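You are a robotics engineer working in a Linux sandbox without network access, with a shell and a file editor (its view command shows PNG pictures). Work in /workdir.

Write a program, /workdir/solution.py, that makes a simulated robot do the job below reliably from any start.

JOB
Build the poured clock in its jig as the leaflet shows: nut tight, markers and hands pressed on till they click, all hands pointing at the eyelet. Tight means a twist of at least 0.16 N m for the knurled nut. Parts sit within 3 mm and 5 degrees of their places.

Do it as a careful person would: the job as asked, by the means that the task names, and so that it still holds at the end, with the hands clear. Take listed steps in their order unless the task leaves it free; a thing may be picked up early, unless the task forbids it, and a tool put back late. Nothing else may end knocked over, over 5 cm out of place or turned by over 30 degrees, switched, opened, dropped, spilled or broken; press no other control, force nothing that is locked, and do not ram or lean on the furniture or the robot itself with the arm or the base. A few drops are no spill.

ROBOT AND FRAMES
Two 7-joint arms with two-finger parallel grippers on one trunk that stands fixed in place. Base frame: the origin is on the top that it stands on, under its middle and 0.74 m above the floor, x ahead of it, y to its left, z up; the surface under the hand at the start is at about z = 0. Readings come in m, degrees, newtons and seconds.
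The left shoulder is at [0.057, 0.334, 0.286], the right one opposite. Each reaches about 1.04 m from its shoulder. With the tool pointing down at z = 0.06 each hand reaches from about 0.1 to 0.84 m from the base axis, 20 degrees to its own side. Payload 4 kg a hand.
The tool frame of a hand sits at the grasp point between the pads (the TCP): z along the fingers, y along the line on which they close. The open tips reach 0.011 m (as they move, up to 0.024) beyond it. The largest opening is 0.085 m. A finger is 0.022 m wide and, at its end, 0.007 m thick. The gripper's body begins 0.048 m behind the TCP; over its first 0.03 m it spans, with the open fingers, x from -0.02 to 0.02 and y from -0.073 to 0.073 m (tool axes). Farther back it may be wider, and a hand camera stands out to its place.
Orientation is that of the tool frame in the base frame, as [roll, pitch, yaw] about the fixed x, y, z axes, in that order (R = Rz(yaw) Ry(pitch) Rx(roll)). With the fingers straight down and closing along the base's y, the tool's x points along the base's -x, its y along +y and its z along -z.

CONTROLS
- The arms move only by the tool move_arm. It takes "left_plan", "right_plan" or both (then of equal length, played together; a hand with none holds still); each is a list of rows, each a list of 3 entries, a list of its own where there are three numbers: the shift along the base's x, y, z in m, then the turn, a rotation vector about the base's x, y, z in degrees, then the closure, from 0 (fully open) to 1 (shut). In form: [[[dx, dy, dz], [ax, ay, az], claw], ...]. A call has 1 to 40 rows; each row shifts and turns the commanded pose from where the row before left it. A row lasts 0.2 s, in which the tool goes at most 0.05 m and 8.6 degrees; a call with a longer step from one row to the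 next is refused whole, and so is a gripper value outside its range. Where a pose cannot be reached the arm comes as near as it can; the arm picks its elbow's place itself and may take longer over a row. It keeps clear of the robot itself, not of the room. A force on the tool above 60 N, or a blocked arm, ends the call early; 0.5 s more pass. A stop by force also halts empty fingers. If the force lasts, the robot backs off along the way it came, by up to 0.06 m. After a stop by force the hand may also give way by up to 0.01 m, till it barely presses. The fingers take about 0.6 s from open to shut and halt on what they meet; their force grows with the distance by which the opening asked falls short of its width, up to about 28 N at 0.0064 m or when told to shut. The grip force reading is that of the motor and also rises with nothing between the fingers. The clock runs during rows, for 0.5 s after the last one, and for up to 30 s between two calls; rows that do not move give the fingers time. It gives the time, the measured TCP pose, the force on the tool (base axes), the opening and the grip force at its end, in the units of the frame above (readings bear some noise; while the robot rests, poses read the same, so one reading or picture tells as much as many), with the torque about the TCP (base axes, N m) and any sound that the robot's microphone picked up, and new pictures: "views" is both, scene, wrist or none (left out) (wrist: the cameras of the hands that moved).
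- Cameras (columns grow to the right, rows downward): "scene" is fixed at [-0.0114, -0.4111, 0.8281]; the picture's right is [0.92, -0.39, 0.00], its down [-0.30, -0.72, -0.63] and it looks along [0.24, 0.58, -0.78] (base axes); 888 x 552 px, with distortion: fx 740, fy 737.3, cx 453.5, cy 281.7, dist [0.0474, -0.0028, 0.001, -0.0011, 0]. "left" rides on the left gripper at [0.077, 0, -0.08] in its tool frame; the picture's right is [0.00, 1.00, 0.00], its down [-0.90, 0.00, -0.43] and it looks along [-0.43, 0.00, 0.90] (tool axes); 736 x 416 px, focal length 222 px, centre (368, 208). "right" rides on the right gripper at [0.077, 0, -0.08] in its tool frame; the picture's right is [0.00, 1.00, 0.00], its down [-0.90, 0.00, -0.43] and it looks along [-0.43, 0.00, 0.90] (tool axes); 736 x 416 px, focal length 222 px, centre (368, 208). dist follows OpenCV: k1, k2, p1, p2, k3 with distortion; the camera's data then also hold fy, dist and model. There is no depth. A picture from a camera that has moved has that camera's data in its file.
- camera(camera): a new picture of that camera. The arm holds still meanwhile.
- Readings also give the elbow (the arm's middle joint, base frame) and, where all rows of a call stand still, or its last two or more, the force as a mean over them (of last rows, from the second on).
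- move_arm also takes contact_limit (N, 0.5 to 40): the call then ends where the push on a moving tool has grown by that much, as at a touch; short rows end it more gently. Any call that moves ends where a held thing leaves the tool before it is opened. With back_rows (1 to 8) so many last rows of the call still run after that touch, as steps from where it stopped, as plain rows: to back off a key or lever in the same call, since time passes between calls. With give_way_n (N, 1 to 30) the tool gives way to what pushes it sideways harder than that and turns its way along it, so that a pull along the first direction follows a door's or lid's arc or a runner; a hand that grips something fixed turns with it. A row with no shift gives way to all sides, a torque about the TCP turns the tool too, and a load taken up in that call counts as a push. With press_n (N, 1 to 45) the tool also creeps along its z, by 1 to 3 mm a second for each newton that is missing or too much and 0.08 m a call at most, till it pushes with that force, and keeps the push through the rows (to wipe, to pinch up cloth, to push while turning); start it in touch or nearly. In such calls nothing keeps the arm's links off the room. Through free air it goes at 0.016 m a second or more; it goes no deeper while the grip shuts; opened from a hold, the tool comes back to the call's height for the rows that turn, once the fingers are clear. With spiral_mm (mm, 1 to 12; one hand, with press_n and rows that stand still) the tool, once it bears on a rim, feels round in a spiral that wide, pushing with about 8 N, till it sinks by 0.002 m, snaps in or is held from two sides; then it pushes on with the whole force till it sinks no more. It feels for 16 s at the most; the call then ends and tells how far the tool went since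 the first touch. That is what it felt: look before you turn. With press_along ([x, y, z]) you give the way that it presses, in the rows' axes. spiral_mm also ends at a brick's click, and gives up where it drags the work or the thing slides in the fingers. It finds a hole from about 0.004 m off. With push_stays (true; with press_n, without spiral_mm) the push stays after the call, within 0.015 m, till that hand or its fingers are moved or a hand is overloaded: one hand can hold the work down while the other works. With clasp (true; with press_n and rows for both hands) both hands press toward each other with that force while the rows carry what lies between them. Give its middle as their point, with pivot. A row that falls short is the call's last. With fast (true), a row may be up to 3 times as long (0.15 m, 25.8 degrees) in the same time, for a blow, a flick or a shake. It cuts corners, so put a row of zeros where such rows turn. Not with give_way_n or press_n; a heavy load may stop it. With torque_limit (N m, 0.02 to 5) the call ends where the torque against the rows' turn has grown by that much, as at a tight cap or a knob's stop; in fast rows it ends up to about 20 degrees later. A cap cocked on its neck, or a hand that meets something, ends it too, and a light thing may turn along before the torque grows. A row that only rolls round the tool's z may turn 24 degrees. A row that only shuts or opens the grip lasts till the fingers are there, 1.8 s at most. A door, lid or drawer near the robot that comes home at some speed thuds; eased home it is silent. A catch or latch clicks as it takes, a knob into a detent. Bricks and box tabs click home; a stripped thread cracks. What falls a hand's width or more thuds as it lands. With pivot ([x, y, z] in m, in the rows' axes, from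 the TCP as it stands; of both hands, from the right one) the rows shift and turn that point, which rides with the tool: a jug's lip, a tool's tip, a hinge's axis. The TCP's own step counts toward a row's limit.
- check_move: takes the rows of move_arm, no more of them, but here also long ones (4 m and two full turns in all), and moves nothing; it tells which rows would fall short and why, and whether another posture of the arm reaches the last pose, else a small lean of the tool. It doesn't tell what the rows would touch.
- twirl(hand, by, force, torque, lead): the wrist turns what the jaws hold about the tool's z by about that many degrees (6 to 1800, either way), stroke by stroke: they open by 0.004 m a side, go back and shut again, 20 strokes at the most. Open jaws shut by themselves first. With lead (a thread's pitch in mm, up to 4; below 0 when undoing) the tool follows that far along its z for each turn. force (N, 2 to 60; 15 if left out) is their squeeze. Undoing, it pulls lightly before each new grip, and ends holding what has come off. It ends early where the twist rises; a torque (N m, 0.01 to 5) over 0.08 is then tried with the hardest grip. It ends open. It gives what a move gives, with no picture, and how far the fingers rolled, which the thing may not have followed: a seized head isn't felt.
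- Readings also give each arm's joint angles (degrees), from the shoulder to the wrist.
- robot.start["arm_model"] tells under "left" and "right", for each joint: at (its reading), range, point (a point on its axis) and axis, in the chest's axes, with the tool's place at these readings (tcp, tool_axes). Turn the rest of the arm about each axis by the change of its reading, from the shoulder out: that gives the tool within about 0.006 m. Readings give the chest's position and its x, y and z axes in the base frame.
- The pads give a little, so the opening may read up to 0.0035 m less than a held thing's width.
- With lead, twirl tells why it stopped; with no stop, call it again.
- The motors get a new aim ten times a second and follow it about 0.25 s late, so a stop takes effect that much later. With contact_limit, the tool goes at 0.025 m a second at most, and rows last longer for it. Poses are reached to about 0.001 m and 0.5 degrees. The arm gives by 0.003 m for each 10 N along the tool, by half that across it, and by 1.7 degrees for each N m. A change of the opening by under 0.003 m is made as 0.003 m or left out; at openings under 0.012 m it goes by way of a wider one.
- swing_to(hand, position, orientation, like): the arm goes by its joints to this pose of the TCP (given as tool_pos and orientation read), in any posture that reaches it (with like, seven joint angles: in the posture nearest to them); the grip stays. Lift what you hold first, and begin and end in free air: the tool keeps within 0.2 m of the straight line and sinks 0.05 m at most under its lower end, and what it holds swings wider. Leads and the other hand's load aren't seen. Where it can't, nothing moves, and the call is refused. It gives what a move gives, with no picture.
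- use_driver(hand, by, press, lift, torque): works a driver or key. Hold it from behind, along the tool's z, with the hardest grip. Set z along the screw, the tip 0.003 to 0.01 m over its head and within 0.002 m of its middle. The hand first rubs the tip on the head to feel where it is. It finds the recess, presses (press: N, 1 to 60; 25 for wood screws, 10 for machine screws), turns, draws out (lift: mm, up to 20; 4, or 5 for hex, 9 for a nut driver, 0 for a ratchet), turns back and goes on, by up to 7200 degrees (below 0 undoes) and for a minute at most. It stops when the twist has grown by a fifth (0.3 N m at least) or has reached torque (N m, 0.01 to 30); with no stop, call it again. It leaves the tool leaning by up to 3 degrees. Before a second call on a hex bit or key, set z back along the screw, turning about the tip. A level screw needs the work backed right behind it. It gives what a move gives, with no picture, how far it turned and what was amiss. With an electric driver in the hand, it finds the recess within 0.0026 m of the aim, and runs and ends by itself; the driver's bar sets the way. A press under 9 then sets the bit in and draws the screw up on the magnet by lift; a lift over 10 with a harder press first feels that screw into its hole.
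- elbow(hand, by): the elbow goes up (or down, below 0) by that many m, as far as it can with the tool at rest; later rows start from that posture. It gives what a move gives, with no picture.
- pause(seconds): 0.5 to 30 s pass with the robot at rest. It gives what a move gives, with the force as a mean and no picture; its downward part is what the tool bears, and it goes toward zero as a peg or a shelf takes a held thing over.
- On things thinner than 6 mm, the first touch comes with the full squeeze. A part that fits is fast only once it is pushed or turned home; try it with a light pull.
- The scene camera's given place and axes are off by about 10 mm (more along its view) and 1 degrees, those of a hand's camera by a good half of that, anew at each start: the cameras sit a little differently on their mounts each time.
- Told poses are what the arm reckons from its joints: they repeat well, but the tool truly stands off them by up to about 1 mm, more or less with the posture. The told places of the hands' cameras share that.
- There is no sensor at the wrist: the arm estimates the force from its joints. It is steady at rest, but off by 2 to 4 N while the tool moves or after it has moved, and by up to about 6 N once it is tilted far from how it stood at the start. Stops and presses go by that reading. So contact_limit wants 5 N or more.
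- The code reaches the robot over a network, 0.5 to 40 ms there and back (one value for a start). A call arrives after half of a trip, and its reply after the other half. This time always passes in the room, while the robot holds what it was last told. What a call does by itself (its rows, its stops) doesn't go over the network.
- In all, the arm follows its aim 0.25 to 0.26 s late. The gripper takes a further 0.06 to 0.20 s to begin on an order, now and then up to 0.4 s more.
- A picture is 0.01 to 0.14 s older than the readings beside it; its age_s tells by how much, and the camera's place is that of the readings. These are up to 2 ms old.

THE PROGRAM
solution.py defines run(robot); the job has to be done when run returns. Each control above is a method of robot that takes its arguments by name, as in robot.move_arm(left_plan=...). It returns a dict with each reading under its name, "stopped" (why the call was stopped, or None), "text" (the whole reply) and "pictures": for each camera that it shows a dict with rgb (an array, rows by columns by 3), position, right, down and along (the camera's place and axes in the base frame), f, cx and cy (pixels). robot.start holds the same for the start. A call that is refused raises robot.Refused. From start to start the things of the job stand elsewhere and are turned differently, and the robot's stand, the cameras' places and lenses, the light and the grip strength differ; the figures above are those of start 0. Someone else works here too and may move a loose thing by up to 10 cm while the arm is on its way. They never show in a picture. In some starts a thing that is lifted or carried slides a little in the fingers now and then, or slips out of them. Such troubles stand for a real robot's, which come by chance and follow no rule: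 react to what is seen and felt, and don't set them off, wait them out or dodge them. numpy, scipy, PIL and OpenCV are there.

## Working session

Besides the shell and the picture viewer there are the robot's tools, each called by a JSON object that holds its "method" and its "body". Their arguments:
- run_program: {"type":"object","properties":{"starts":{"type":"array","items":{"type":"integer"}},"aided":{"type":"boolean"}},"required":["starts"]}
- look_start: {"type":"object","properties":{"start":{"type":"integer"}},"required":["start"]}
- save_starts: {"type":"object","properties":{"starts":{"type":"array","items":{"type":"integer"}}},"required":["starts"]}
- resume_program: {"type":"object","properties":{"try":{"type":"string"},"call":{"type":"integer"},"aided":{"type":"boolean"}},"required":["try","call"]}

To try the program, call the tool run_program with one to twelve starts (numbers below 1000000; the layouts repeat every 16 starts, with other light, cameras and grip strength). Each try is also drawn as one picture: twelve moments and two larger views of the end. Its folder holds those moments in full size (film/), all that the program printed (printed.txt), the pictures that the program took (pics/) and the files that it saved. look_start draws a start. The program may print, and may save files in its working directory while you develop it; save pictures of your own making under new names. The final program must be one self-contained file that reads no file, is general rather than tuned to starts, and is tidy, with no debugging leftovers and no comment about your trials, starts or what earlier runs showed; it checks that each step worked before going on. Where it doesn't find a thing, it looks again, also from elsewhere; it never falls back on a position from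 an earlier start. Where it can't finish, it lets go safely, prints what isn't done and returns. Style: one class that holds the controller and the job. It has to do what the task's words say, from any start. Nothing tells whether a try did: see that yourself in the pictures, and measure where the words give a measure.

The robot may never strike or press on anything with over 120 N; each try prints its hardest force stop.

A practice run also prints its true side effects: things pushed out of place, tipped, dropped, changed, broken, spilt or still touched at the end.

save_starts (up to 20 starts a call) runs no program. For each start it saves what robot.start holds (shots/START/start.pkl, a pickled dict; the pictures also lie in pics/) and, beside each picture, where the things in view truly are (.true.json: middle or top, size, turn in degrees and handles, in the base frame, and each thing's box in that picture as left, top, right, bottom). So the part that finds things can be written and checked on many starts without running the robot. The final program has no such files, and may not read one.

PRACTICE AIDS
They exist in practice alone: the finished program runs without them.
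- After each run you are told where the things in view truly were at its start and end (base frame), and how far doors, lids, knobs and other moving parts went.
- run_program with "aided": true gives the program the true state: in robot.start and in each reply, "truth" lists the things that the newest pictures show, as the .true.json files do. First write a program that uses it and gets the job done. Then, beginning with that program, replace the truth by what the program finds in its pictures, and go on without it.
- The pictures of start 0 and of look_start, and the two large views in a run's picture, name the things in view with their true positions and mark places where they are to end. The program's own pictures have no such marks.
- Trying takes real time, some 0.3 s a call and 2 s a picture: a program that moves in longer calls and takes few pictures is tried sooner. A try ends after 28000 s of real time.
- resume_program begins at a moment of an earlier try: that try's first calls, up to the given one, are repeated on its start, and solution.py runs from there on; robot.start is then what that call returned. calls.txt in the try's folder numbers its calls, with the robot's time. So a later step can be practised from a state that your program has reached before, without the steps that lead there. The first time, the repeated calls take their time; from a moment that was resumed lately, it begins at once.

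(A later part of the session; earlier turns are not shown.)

{"method": "run_program", "body": {"starts": [0,7], "aided": true}}

```text
start 0: the program ran to its end; ended at 0 s after 0 calls; force stops 0; side effects: none; picture: runs/020_start0/film.png
truly, at the start (base frame, m): clock movement middle [0.476, 0.229, 0.027], turned 13.0 degrees; poured clock face middle [0.26, 0.285, 0.048], turned -99.0 degrees; rubber washer middle [0.43, -0.066, 0.018], turned -113.0 degrees; steel washer middle [0.409, -0.113, 0.017], turned -113.0 degrees; large hour marker middle [0.147, 0.091, 0.008], turned 172.0 degrees; small hour marker middle [0.28, -0.081, 0.016], turned -90.0 degrees; small hour marker middle [0.191, -0.129, 0.008], turned -71.0 degrees; large hour marker middle [0.182, 0.0, 0.008], turned 153.0 degrees; small hour marker middle [0.359, -0.009, 0.008], turned 158.0 degrees; small hour marker middle [0.242, -0.081, 0.016], turned -90.0 degrees; large hour marker middle [0.092, -0.01, 0.008], turned -142.0 degrees; small hour marker middle [0.318, -0.157, 0.016], turned -90.0 degrees; small hour marker middle [0.145, 0.001, 0.008], turned 3.0 degrees; large hour marker middle [0.318, -0.081, 0.016], turned -90.0 degrees; small hour marker middle [0.121, -0.09, 0.008], turned -78.0 degrees; knurled nut middle [0.388, -0.161, 0.02], turned -113.0 degrees
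truly, at the end (base frame, m): clock movement middle [0.476, 0.229, 0.027], turned 13.0 degrees; poured clock face middle [0.26, 0.285, 0.048], turned -99.0 degrees; rubber washer middle [0.43, -0.066, 0.018], turned -113.0 degrees; steel washer middle [0.409, -0.113, 0.017], turned -113.0 degrees; large hour marker middle [0.147, 0.091, 0.008], turned 172.0 degrees; small hour marker middle [0.28, -0.081, 0.016], turned -90.0 degrees; small hour marker middle [0.191, -0.129, 0.008], turned -71.0 degrees; large hour marker middle [0.182, 0.0, 0.008], turned 153.0 degrees; small hour marker middle [0.359, -0.009, 0.008], turned 158.0 degrees; small hour marker middle [0.242, -0.081, 0.016], turned -90.0 degrees; large hour marker middle [0.092, -0.01, 0.008], turned -142.0 degrees; small hour marker middle [0.318, -0.157, 0.016], turned -90.0 degrees; small hour marker middle [0.145, 0.001, 0.008], turned 3.0 degrees; large hour marker middle [0.318, -0.081, 0.016], turned -90.0 degrees; small hour marker middle [0.121, -0.09, 0.008], turned -78.0 degrees; knurled nut middle [0.388, -0.161, 0.02], turned -113.0 degrees

                       for heading in range(0, 360, 30)], alone=False)
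                       ^^^^^^^^^^^^^^^^^^^^^^^^^^^^^^^^^^^^^^^^^^^^^^^
  File "solution.py", line 1352, in g
    r = f(self, *a, **k)
  File "solution.py", line 856, in go_over_best
    options.sort(key=lambda option: option.hand != options[0].hand)
    ~~~~~~~~~~~~^^^^^^^^^^^^^^^^^^^^^^^^^^^^^^^^^^^^^^^^^^^^^^^^^^^
  File "solution.py", line 856, in <lambda>
    options.sort(key=lambda option: option.hand != options[0].hand)
                                                   ~~~~~~~^^^
IndexError: list index out of range

start 7: the program ran to its end; ended at 0 s after 0 calls; force stops 0; side effects: none; picture: runs/020_start7/film.png
truly, at the start (base frame, m): clock movement middle [0.505, 0.306, 0.027], turned -66.0 degrees; poured clock face middle [0.245, 0.224, 0.048], turned -86.0 degrees; rubber washer middle [0.454, -0.163, 0.018], turned -88.0 degrees; steel washer middle [0.456, -0.215, 0.017], turned -88.0 degrees; large hour marker middle [0.211, -0.131, 0.008], turned -90.0 degrees; small hour marker middle [0.164, -0.074, 0.008], turned -75.0 degrees; small hour marker middle [0.318, -0.219, 0.016], turned -90.0 degrees; large hour marker middle [0.242, -0.257, 0.016], turned -90.0 degrees; small hour marker middle [0.379, -0.093, 0.008], turned -173.0 degrees; small hour marker middle [0.242, -0.181, 0.016], turned -90.0 degrees; large hour marker middle [0.28, -0.219, 0.016], turned -90.0 degrees; small hour marker middle [0.318, -0.257, 0.016], turned -90.0 degrees; small hour marker middle [0.306, -0.095, 0.008], turned 7.0 degrees; large hour marker middle [0.35, -0.161, 0.008], turned 87.0 degrees; small hour marker middle [0.242, -0.219, 0.016], turned -90.0 degrees; knurled nut middle [0.458, -0.267, 0.02], turned -88.0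 degrees
truly, at the end (base frame, m): clock movement middle [0.505, 0.306, 0.027], turned -66.0 degrees; poured clock face middle [0.245, 0.224, 0.048], turned -86.0 degrees; rubber washer middle [0.454, -0.163, 0.018], turned -88.0 degrees; steel washer middle [0.456, -0.215, 0.017], turned -88.0 degrees; large hour marker middle [0.211, -0.131, 0.008], turned -90.0 degrees; small hour marker middle [0.164, -0.074, 0.008], turned -75.0 degrees; small hour marker middle [0.318, -0.219, 0.016], turned -90.0 degrees; large hour marker middle [0.242, -0.257, 0.016], turned -90.0 degrees; small hour marker middle [0.379, -0.093, 0.008], turned -173.0 degrees; small hour marker middle [0.242, -0.181, 0.016], turned -90.0 degrees; large hour marker middle [0.28, -0.219, 0.016], turned -90.0 degrees; small hour marker middle [0.318, -0.257, 0.016], turned -90.0 degrees; small hour marker middle [0.306, -0.095, 0.008], turned 7.0 degrees; large hour marker middle [0.35, -0.161, 0.008], turned 87.0 degrees; small hour marker middle [0.242, -0.219, 0.016], turned -90.0 degrees; knurled nut middle [0.458, -0.267, 0.02], turned -88.0 degrees

                       for heading in range(0, 360, 30)], alone=False)
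                       ^^^^^^^^^^^^^^^^^^^^^^^^^^^^^^^^^^^^^^^^^^^^^^^
  File "solution.py", line 1352, in g
    r = f(self, *a, **k)
  File "solution.py", line 856, in go_over_best
    options.sort(key=lambda option: option.hand != options[0].hand)
    ~~~~~~~~~~~~^^^^^^^^^^^^^^^^^^^^^^^^^^^^^^^^^^^^^^^^^^^^^^^^^^^
  File "solution.py", line 856, in <lambda>
    options.sort(key=lambda option: option.hand != options[0].hand)
                                                   ~~~~~~~^^^
IndexError: list index out of range
```

```bash
cd /workdir && wc -l src/*.py dev/*.py && cat mk.sh
```

```text
   156 src/a_head.py
   150 src/b_camera.py
   136 src/c_shapes.py
   207 src/d_find.py
    59 src/e_grasps.py
   639 src/f_robot.py
    95 dev/ba.py
    34 dev/base0.py
    69 dev/base1.py
    40 dev/data.py
    14 dev/e1.py
    16 dev/e2.py
    23 dev/e3.py
    27 dev/e4.py
    20 dev/e5.py
    14 dev/e6.py
    33 dev/e7.py
    22 dev/e8.py
    29 dev/e9.py
    39 dev/harness.py
    19 dev/m1.py
    25 dev/m2.py
    21 dev/m3.py
    61 dev/main.py
    15 dev/sheet.py
    97 dev/survey0.py
    29 dev/survey1.py
    12 dev/t.py
    19 dev/t_cal.py
    23 dev/t_geo.py
    14 dev/t_inv.py
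     9 dev/t_map.py
    25 dev/t_mark.py
    20 dev/t_parts.py
    14 dev/t_pin.py
     7 dev/t_show.py
     7 dev/t_spots.py
    71 dev/vis.py
  2310 total
#!/bin/bash
# dev build; ./mk.sh final -> production
cd /workdir
if [ "$1" = final ]; then cat src/*.py > solution.py; printf '\n\ndef run(robot):\n    ClockBuilder(robot).run()\n' >> solution.py
else cat src/*.py dev/main.py dev/harness.py > solution.py; fi
python -m py_compile solution.py && wc -l solution.py
```

```bash
cd /workdir && cat src/a_head.py src/b_camera.py src/c_shapes.py
```

```text
"""Builds the poured clock in its jig. Lengths are in mm and angles in degrees throughout."""
from contextlib import suppress
from functools import lru_cache
from types import SimpleNamespace

import cv2
import numpy as np
from scipy import ndimage
from scipy.optimize import least_squares
from scipy.spatial.transform import Rotation

HANDS = ("left", "right")
SIDE = {"left": 1, "right": -1}
OTHER = {"left": "right", "right": "left"}
UP = np.array([0.0, 0.0, 1.0])
FULL_OPENING = 85.0
TRAVEL_Z = 135.0
BENCH_LOW, BENCH_HIGH, BENCH_CELL = np.array([-60.0, -620.0]), np.array([660.0, 560.0]), 2.0
CLUTTER_HEIGHT = 18.0
LEAFLET_SLOPE = 0.58
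SURE = 0.3


# ---------------------------------------------------------------- geometry

def rot(axis, angle):
    return Rotation.from_euler(axis, angle, degrees=True).as_matrix()


def frame(position, axes=np.eye(3)):
    pose = np.eye(4)
    pose[:3, :3], pose[:3, 3] = axes, position
    return pose


def shifted(pose, by):
    return frame(pose[:3, 3] + by, pose[:3, :3])


def at_height(pose, z):
    return shifted(pose, UP * (z - pose[2, 3]))


def turned(pose, angle):
    return frame(pose[:3, 3], rot("z", angle) @ pose[:3, :3])


def backed(pose, by):
    return shifted(pose, -by * pose[:3, 2])


def apply(pose, points):
    return np.asarray(points, float) @ pose[:3, :3].T + pose[:3, 3]


def unit(vectors):
    return vectors / (np.linalg.norm(vectors, axis=-1, keepdims=True) + 1e-12)


def wrap(angle, period=360.0):
    return (angle + period / 2) % period - period / 2


def bearing(vector):
    return np.degrees(np.arctan2(vector[1], vector[0]))


def toward(angle):
    return np.array([np.cos(np.radians(angle)), np.sin(np.radians(angle)), 0.0])


def apart(a, b):
    """Distance between two places, seen from above."""
    return float(np.hypot(a[0] - b[0], a[1] - b[1]))


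def tool_axes(heading, lean=0.0):
    """Fingers down, the camera looking along the heading; a lean points the fingers that way too."""
    return rot("z", heading) @ rot("y", -lean) @ np.diag([-1.0, 1.0, -1.0])


def fingertip(opening):
    """How far the tips reach beyond the TCP."""
    return 10.8 + 0.955 * (np.sqrt(57.12 ** 2 - (opening / 2 - 4.9) ** 2) - 43.0)


def grip_pose(point, heading, width, lean=0.0, inset=11.0):
    """The tool pose whose pads end level with the point; their far edge lies inset beyond it."""
    axes = tool_axes(heading, lean)
    return frame(point + inset * toward(heading) - axes @ [-11, 0, fingertip(width)], axes)


def arm_from(model, chest):
    """The arm as a shoulder, an elbow and a wrist, from the robot's own description."""
    points, axes = np.array(model["point"]) * 1000, np.array(model["axis"])

    def span(first, last, along):
        return abs((last - first) @ axes[along])

    chain, signs = np.eye(3), []
    for name, axis, angle in zip("zyzyzyz", axes, model["at"]):
        signs.append(np.sign(chain[:, "xyz".index(name)] @ axis))
        chain = chain @ rot(name, signs[-1] * angle)
    return SimpleNamespace(shoulder=chest + [*points[0, :2], points[1, 2]], upper=span(points[1], points[3], 2),
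                           fore=span(points[3], points[5], 4),
                           hand=span(points[5], np.array(model["tcp"]) * 1000, 6), signs=np.array(signs),
                           flange=chain.T @ np.array(model["tool_axes"]).T, limits=np.array(model["range"]))


def postures(arm, pose):
    """The joint angles that reach a pose, each with a cost that grows near limits and singularities."""
    reach = pose[:3, 3] - arm.hand * pose[:3, 2] - arm.shoulder
    distance = np.linalg.norm(reach)
    bend = (distance ** 2 - arm.upper ** 2 - arm.fore ** 2) / (2 * arm.upper * arm.fore)
    if not np.cos(np.radians(arm.limits[3, 1] - 2)) < bend < np.cos(np.radians(22)):
        return []
    elbow = np.degrees(np.arccos(bend))
    opening = np.degrees(np.arctan2(arm.fore * np.sin(np.radians(elbow)), arm.upper + arm.fore * bend))
    upright = rot("z", bearing(reach)) @ rot("y", np.degrees(np.arccos(reach[2] / distance)) - opening)
    found = []
    for swivel in (0, 25, -25, 50, -50):
        upper = Rotation.from_rotvec(unit(reach) * swivel, degrees=True).as_matrix() @ upright
        wrist = (upper @ rot("y", elbow)).T @ pose[:3, :3] @ arm.flange.T
        first, second = ([bearing(m[:, 2]), np.degrees(np.arccos(np.clip(m[2, 2], -1, 1))), bearing(m[2] * [-1, 1, 1])]
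                         for m in (upper, wrist))
        for flip in (0, 1):
            joints = wrap(arm.signs * [*first, elbow, second[0] + 180 * flip, second[1] * (1 - 2 * flip),
                                       second[2] + 180 * flip])
            margin = np.minimum(joints - arm.limits[:, 0], arm.limits[:, 1] - joints)
            if margin.min() > 2:
                tight = np.maximum(0, 1 - margin / [40, 20, 40, 8, 50, 20, 70]) ** 2
                cost = (2 * tight.sum() + max(0, 1 - abs(joints[5]) / 30) * 2 + max(0, 1 - elbow / 45)
                        + (swivel / 60) ** 2 + (joints[4] / 150) ** 2)
                found.append((cost, joints))
    return sorted(found, key=lambda item: item[0])


def heading_of(pose):
    return bearing(pose[:3, 1]) - 90


def blend(start, goal, share):
    turn = Rotation.from_matrix(goal[:3, :3] @ start[:3, :3].T).as_rotvec()
    return frame(start[:3, 3] + share * (goal[:3, 3] - start[:3, 3]),
                 Rotation.from_rotvec(share * turn).as_matrix() @ start[:3, :3])


def between(start, goal, step, spin=None, least=1):
    """Evenly spaced poses after start up to goal; spin says how far to turn about the vertical."""
    if spin is None:
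        spin = wrap(heading_of(goal) - heading_of(start))
    unspun = turned(goal, -spin)
    tilt = np.degrees(Rotation.from_matrix(unspun[:3, :3] @ start[:3, :3].T).magnitude())
    distance = np.linalg.norm(goal[:3, 3] - start[:3, 3])
    count = int(np.ceil(max(least, distance / step - 1e-6, np.hypot(spin, tilt) / 8 - 1e-6)))
    return [turned(blend(start, unspun, n / count), spin * n / count) for n in range(1, count + 1)]


# ---------------------------------------------------------------- pictures

def gripper_boxes(opening):
    """The gripper as convex blocks, each given by its corners in the tool frame."""
    tip, gap = fingertip(opening), opening / 2
    blocks = [[(x, y, z) for x in (-20, 20) for y, z in ((-73, -48), (73, -48), (-45, -110), (45, -110))]]
    for side in (-1, 1):
        blocks.append([(x, side * y, z) for x in (-11, 11)
                       for y, z in ((gap, tip), (gap + 7, tip), (gap, tip - 38), (gap + 15, tip - 38))])
        blocks.append([(x, side * y, z) for x in (-19, 19)
                       for y, z in ((gap, tip - 38), (gap + 24, tip - 38), (8, -48), (73, -48))])
    return np.array(blocks, float)


def view_from(picture, camera, tool, opening):
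    """A picture with its camera as the robot tells it, and the pose and opening of the hand that took it."""
    axes = Rotation.from_matrix(np.array([picture[key] for key in ("right", "down", "along")]).T).as_matrix()
    told = frame(np.array(picture["position"]) * 1000, axes)
    view = SimpleNamespace(raw=np.ascontiguousarray(picture["rgb"]), told=told, tool=tool, opening=opening,
                           f=picture["f"], centre=np.array([picture["cx"], picture["cy"]]) - 0.5)
    return corrected(view, camera)


def corrected(view, camera):
    """Applies what is known of the camera: its mount, its arm's offset and its colour cast."""
    view.pose = view.told @ camera.mount
    hidden = np.zeros(view.raw.shape[:2], np.uint8)
    for block in gripper_boxes(view.opening):
        corners = project(view, apply(view.tool, np.maximum(block, [-99, -99, -85])))
        cv2.fillConvexPoly(hidden, cv2.convexHull(np.clip(corners, -3000, 3000).astype(np.int32)), 1)
    view.clear = 1 - cv2.dilate(hidden, np.ones((5, 5)), borderValue=1).astype(np.float32)
    view.pose = shifted(view.pose, -camera.offset)
    view.rgb = (view.raw * (128 / camera.grey)).astype(np.float32)
    view.maps = {}
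    return view


def project(view, points):
    local = (np.asarray(points, float) - view.pose[:3, 3]) @ view.pose[:3, :3]
    return local[..., :2] / np.maximum(local[..., 2:], 1.0) * view.f + view.centre


def sample(image, pixels, method=cv2.INTER_LINEAR):
    """The image at any array of pixel places; zero outside it."""
    flat = np.clip(pixels, -10, 10000).astype(np.float32).reshape(-1, 2)
    padded = np.concatenate([flat, np.zeros((512 - len(flat) % 512, 2), np.float32)]).reshape(-1, 512, 2)
    values = cv2.remap(image, padded, None, method).reshape(-1, *image.shape[2:])[:len(flat)]
    return values.reshape(pixels.shape[:-1] + image.shape[2:])


def match_features(views):
    """For each spot seen in two views: the views' numbers and the rays to it in the cameras' axes."""
    sift, matcher = cv2.SIFT_create(contrastThreshold=0.015, enable_precise_upscale=True), cv2.BFMatcher()
    features = []
    for view in views:
        points, looks = sift.detectAndCompute(view.raw.mean(2).astype(np.uint8), view.clear.astype(np.uint8))
        small = [i for i, point in enumerate(points) if point.size < 10]
        flat = (np.array([points[i].pt for i in small]) - view.centre) / view.f
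        features.append((unit(np.c_[flat, np.ones(len(flat))]), looks[small]))
    pairs = np.array([(i, j, *features[i][0][best.queryIdx], *features[j][0][best.trainIdx])
                      for i in range(len(views)) for j in range(i)
                      if np.linalg.norm(views[i].told[:3, 3] - views[j].told[:3, 3]) > 40
                      for best, second in matcher.knnMatch(features[i][1], features[j][1], k=2)
                      if best.distance < 0.75 * second.distance])
    pairs = pairs[np.linalg.norm(pairs[:, 2:5] - pairs[:, 5:], axis=1) > 0.03]
    return pairs[:, :2].astype(int), pairs[:, 2:].reshape(-1, 2, 3)


def nudge(x):
    """The small motion that three shifts and a rotation vector stand for."""
    return frame(x[:3], Rotation.from_rotvec(x[3:6], degrees=True).as_matrix())


def measure_camera(views):
    """The mount and colour cast of a hand's camera, from spots that its views have in common."""
    numbers, rays = match_features(views)
    told = np.array([view.told for view in views])

    def lines(x):
        poses = (told @ nudge(x))[numbers]
        return poses[..., :3, 3], np.einsum("npij,npj->npi", poses[..., :3, :3], rays)

    def misses(x):
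        origins, ways = lines(x)
        normals = np.cross((origins[:, 1] - origins[:, 0])[:, None], ways)
        return views[0].f * (normals[:, 0] * ways[:, 1]).sum(1) / np.linalg.norm(normals, axis=(1, 2))

    x = np.zeros(6)
    for scale in (8, 3, 1, 0.4):
        x = least_squares(misses, x, loss="cauchy", f_scale=scale, x_scale=[3, 3, 3, 1, 1, 1]).x
    origins, ways = lines(x)
    good = (abs(misses(x)) < 0.7) & ((ways[:, 0] * ways[:, 1]).sum(1) < 0.97)
    across = np.eye(3) - ways[good, :, :, None] * ways[good, :, None, :]
    spots = np.linalg.solve(across.sum(1), np.einsum("npij,npj->ni", across, origins[good])[..., None])[..., 0]
    pixels = np.concatenate([view.raw[view.clear > 0][::9] for view in views]).astype(float)
    plain = np.ptp(pixels, axis=1) < 0.22 * pixels.max(1)
    return SimpleNamespace(mount=nudge(x), offset=np.zeros(3), grey=np.median(pixels[plain], 0), spots=spots)


def edge_field(image, blur=0.8):
    """Edge direction at twice its angle, with a length from 0 to 1 that tells how clear the edge is."""
    smooth = cv2.GaussianBlur(image, (0, 0), blur)
    dx, dy = (cv2.Sobel(smooth, cv2.CV_32F, a, 1 - a, scale=0.125) for a in (1, 0))
    xx, yy, xy = (cv2.transform(product, np.ones((1, 3))) for product in (dx * dx, dy * dy, dx * dy))
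    return np.dstack([xx - yy, 2 * xy]) / (xx + yy + 80 / blur)[..., None]


def ramp(values, low, high):
    return np.clip((values - low) / (high - low), 0, 1)


def worth_of_pixels(view):
    """Falls with the distance to the bench and the slant of the sight line; zero on the gripper."""
    rows, columns = np.indices(view.clear.shape)
    rays = np.dstack([columns - view.centre[0], rows - view.centre[1], np.full(rows.shape, view.f)])
    steep = np.maximum(0, -unit(rays) @ view.pose[2, :3])
    return view.clear * (200 / view.pose[2, 3] * steep ** 2) ** 2


def tint_map(view, name):
    """How well each pixel fits the named tint, from 0 to 1."""
    red, green, blue = cv2.split(cv2.GaussianBlur(view.rgb, (0, 0), 0.7) + 1)
    light = (red + green + blue) / 3
    typical = np.median(light[view.clear > 0])
    if name == "black":
        return ramp(np.maximum(red, green) / typical, 0.8, 0.6) * ramp(blue / red, 0.6, 0.8)
    if name == "brass":
        return ramp(blue / green, 0.7, 0.55) * ramp(green / red, 0.6, 0.72) * ramp(green / red, 1.12, 1.04)
    if name == "red":
        return ramp(green / red, 0.56, 0.42) * ramp(blue / green, 0.65, 0.85)
    if name == "wood":
        return ramp(blue / red, 0.8, 0.65) * ramp(green / red, 0.5, 0.6) * ramp(green / red, 0.98, 0.9)
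    plain = ramp(np.ptp([red, green, blue], axis=0) / light, 0.26, 0.12)
    if name == "plain":
        return plain
    contrast = light / (2.0 * cv2.medianBlur(np.clip(light / 2, 0, 255).astype(np.uint8), 45) + 1)
    if name == "white":
        return plain * ramp(contrast, 1.05, 1.3)
    return plain * ramp(contrast, 1.22, 1.12) * ramp(light / typical, 0.4, 0.55)


def layer(view, name):
    """The view's edges, the worth of its pixels or one of its tints, worked out once."""
    if name not in view.maps:
        image = edge_field(view.rgb) if name == "edges" else worth_of_pixels(view) if name == "worth" \
            else tint_map(view, name)
        view.maps[name] = image.astype(np.float32)
    return view.maps[name]


# ---------------------------------------------------------------- the kit's parts as shapes

def circle(radius, at=(0, 0), count=None):
    angles = np.linspace(0, 2 * np.pi, count or int(np.clip(radius * 3, 12, 90)), endpoint=False)
    return np.c_[np.cos(angles), np.sin(angles)] * radius + at


def square(half):
    return np.array([(half, half), (-half, half), (-half, -half), (half, -half)], float)


def raised(points, z):
    return np.c_[points, np.full(len(points), z)]


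def contour(corners, z, spacing=None):
    """Points, tangents and lengths round a level loop: at its corners, or spaced along its sides."""
    corners = raised(corners, z)
    sides = np.roll(corners, -1, 0) - corners
    if spacing is None:
        return np.c_[corners, unit(sides + np.roll(sides, 1, 0)), np.linalg.norm(sides, axis=1)]
    return np.vstack([stroke(corner, corner + side, spacing) for corner, side in zip(corners, sides)])


def stroke(start, end, spacing):
    length = np.linalg.norm(end - start)
    count = int(np.ceil(length / spacing))
    along = (np.arange(count)[:, None] + 0.5) / count
    return np.c_[start + along * (end - start), np.tile([*(end - start) / length, length / count], (count, 1))]


def solid(corners, low, high, spacing=None):
    """An upright convex body; without a spacing it is round, and its sides show only as an outline."""
    corners = np.array(corners, float)
    normals = raised(unit((np.roll(corners, -1, 0) - corners)[:, ::-1] * [1, -1]), 0)
    planes = np.vstack([np.c_[normals, (normals[:, :2] * corners).sum(1)], [0, 0, 1, high], [0, 0, -1, -low]])
    rims = [contour(corners, z, spacing) for z in ((low, high) if high - low > 2 else (high,))]
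    return SimpleNamespace(corners=corners, low=low, high=high, planes=planes, rims=np.vstack(rims))


def outline(part, eye):
    """The edges of a part that show from the eye, all in the part's own frame."""
    edges = part.lines + [body.rims for body in part.solids]
    for body in part.solids:
        facing = body.planes[:-2, :3] @ eye > body.planes[:-2, 3]
        if body.high - body.low > 4:
            edges += [stroke(np.r_[corner, body.low + 0.5], np.r_[corner, body.high - 0.5], 2)
                      for corner in body.corners[facing != np.roll(facing, 1)]]
    edges = np.vstack(edges)
    for body in part.solids:
        outside = edges[:, :3] @ body.planes[:, :3].T - body.planes[:, 3] + 0.05
        rate = (eye - edges[:, :3]) @ body.planes[:, :3].T + 1e-9
        enter = np.where(rate < 0, -outside / rate, 0).max(1)
        leave = np.where(rate > 0, -outside / rate, 1).min(1)
        edges = edges[np.maximum(enter, 0) > leave]
    return edges


def cue(tint, height, radius, rings=()):
    """What gives a part away from afar: a patch of a tint, or circles, at a height over its foot."""
    return SimpleNamespace(tint=tint, height=height, radius=radius, rings=rings)


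def kit_part(name, solids, lines=(), tint=None, paint=(), middle=0.0, repeat=0, **facts):
    """A part: its bodies and lines, points that show its tint, and the turn after which it looks the same."""
    return SimpleNamespace(name=name, solids=solids, lines=list(lines), tint=tint, paint=np.array(paint, float),
                           middle=middle * UP, repeat=repeat, **facts)


def washer(name, radius, thickness, tint, seat, tips):
    return kit_part(name, [solid(circle(radius), 0, thickness)], [contour(circle(BORE), thickness)], tint,
                    raised(circle((radius + BORE) / 2, count=8), thickness), kind="washer", top=thickness,
                    cue=cue(tint, thickness, radius, (radius, BORE)), width=2 * radius, rests=(16.0,), seat=seat,
                    tips=tips)


def marker(name, radius, peg, tint):
    return kit_part(name, [solid(circle(radius), 5, 15), solid(circle(peg), 0, 5)], [], tint,
                    [(0, 0, 6), (0, 0, 10), (0, 0, 14)], 10.0, kind="marker", top=15.0, cue=cue(tint, 11, radius),
                    width=2 * radius, peg=2 * peg, rests=(0.0, TRAY_TOP - 5), seat=48.0, tips=7.5)


def clock_hand(name, hub, bore, top, blade, length, tint, seat):
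    taper = length - 2.5 * blade
    shape = [(hub - 1, -blade), (taper, -blade), (length, -0.5), (length, 0.5), (taper, blade), (hub - 1, blade)]
    paint = [(x, 0, top - 1) for x in (-0.7 * hub, 0.7 * hub, 0.4 * length, 0.7 * length)]
    return kit_part(name, [solid(circle(hub), 0, top), solid(shape, 3.5, 5, 2.5)],
                    [contour(circle(bore), top)] if bore else [], tint, paint, repeat=360, kind="hand", top=top,
                    cue=cue(tint, top, hub, (hub, bore) if bore else (hub,)), width=2 * hub, rests=(14.0,), seat=seat,
                    tips=0.5)


def jig_wall(start, span):
    arc = np.array([toward(angle)[:2] for angle in np.arange(start, start + span + 1, 15)])
    return np.vstack([81 * arc, 68 * arc[::-1]])


BORE = 5.15
EYELET = 50.0
TRAY_TOP = 14.0
HOURS = [74 * toward(-30 * hour) for hour in range(12)]

JIG = kit_part("jig", [], [contour(jig_wall(start, 150), 46, 7) for start in (-75, 105)]
               + [contour(square(half), 34, 5) for half in (28.7, 34)],
               repeat=180, kind="jig", top=46.0, cue=cue(None, 46, 81, (68, 81)), rests=(0.0,))
JIG_BULK = kit_part("jig", [solid(square(82), 0, 10), solid(square(34), 10, 34), solid(circle(3, (EYELET, 0)), 10, 58)]
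                    + [solid(jig_wall(start, 15), 10, 46) for start in [*range(-75, 75, 15), *range(105, 255, 15)]])
MOVEMENT = kit_part("movement", [solid(square(27.5), 0, 16, 3), solid(circle(5), 16, 36.5),
                                 solid(circle(3.5), 36.5, 44), solid(circle(2), 44, 55)], [], "black",
                    raised(square(18), 16), repeat=90, kind="movement", top=16.0, cue=cue("brass", 27, 6), width=56.0,
                    rests=(0.0,), seat=28.0, tips=8.0)
FACE = kit_part("face", [solid(circle(90), 0, 6)],
                [contour(circle(5.1), 6), contour(circle(3.5, (EYELET, 0)), 6), contour(circle(6.2, (EYELET, 0)), 6)]
                + [contour(circle(3.8 if hour % 3 else 4.8, place[:2]), 6) for hour, place in enumerate(HOURS)],
                repeat=360, kind="face", top=6.0, cue=cue(None, 6, 90, (90,)), width=180.0, rests=(45.0,), seat=47.0)
RUBBER = washer("rubber washer", 13.6, 3.0, "black", 44.0, -1.5)
STEEL = washer("steel washer", 11.8, 1.6, "plain", 53.0, -2.0)
NUT = washer("nut", 11.2, 8.0, "brass", 54.6, 1.2)
LARGE = marker("large marker", 7.7, 3.3, "brass")
SMALL = marker("small marker", 6.0, 2.5, "white")
HOUR_HAND = clock_hand("hour hand", 8.1, 3.5, 5.8, 4.6, 50.0, "black", 65.0)
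MINUTE_HAND = clock_hand("minute hand", 7.1, 2.1, 5.8, 3.5, 66.0, "white", 71.0)
SECOND_HAND = clock_hand("second hand", 5.1, 0, 7.8, 1.2, 72.0, "red", 77.0)


def resting_poses(part, levels, place):
    """How a part may rest with its middle over a place: upright on each level, a marker also toppled."""
    turns = np.arange(0, part.repeat, 3 if part is FACE else 6) if part.repeat else [0]
    poses = [frame(UP * level, rot("z", turn)) for level in levels for turn in turns]
    for level in (level for level in levels if part.kind == "marker" and level not in part.rests[1:]):
        poses.append(frame(UP * (level + 15), rot("y", 180)))
        poses += [frame(UP * (level + part.width / 2) - 10 * toward(turn), rot("z", turn) @ rot("y", 90))
                  for turn in range(0, 360, 20)]
    return [shifted(pose, place * [1, 1, 0]) for pose in poses]
```

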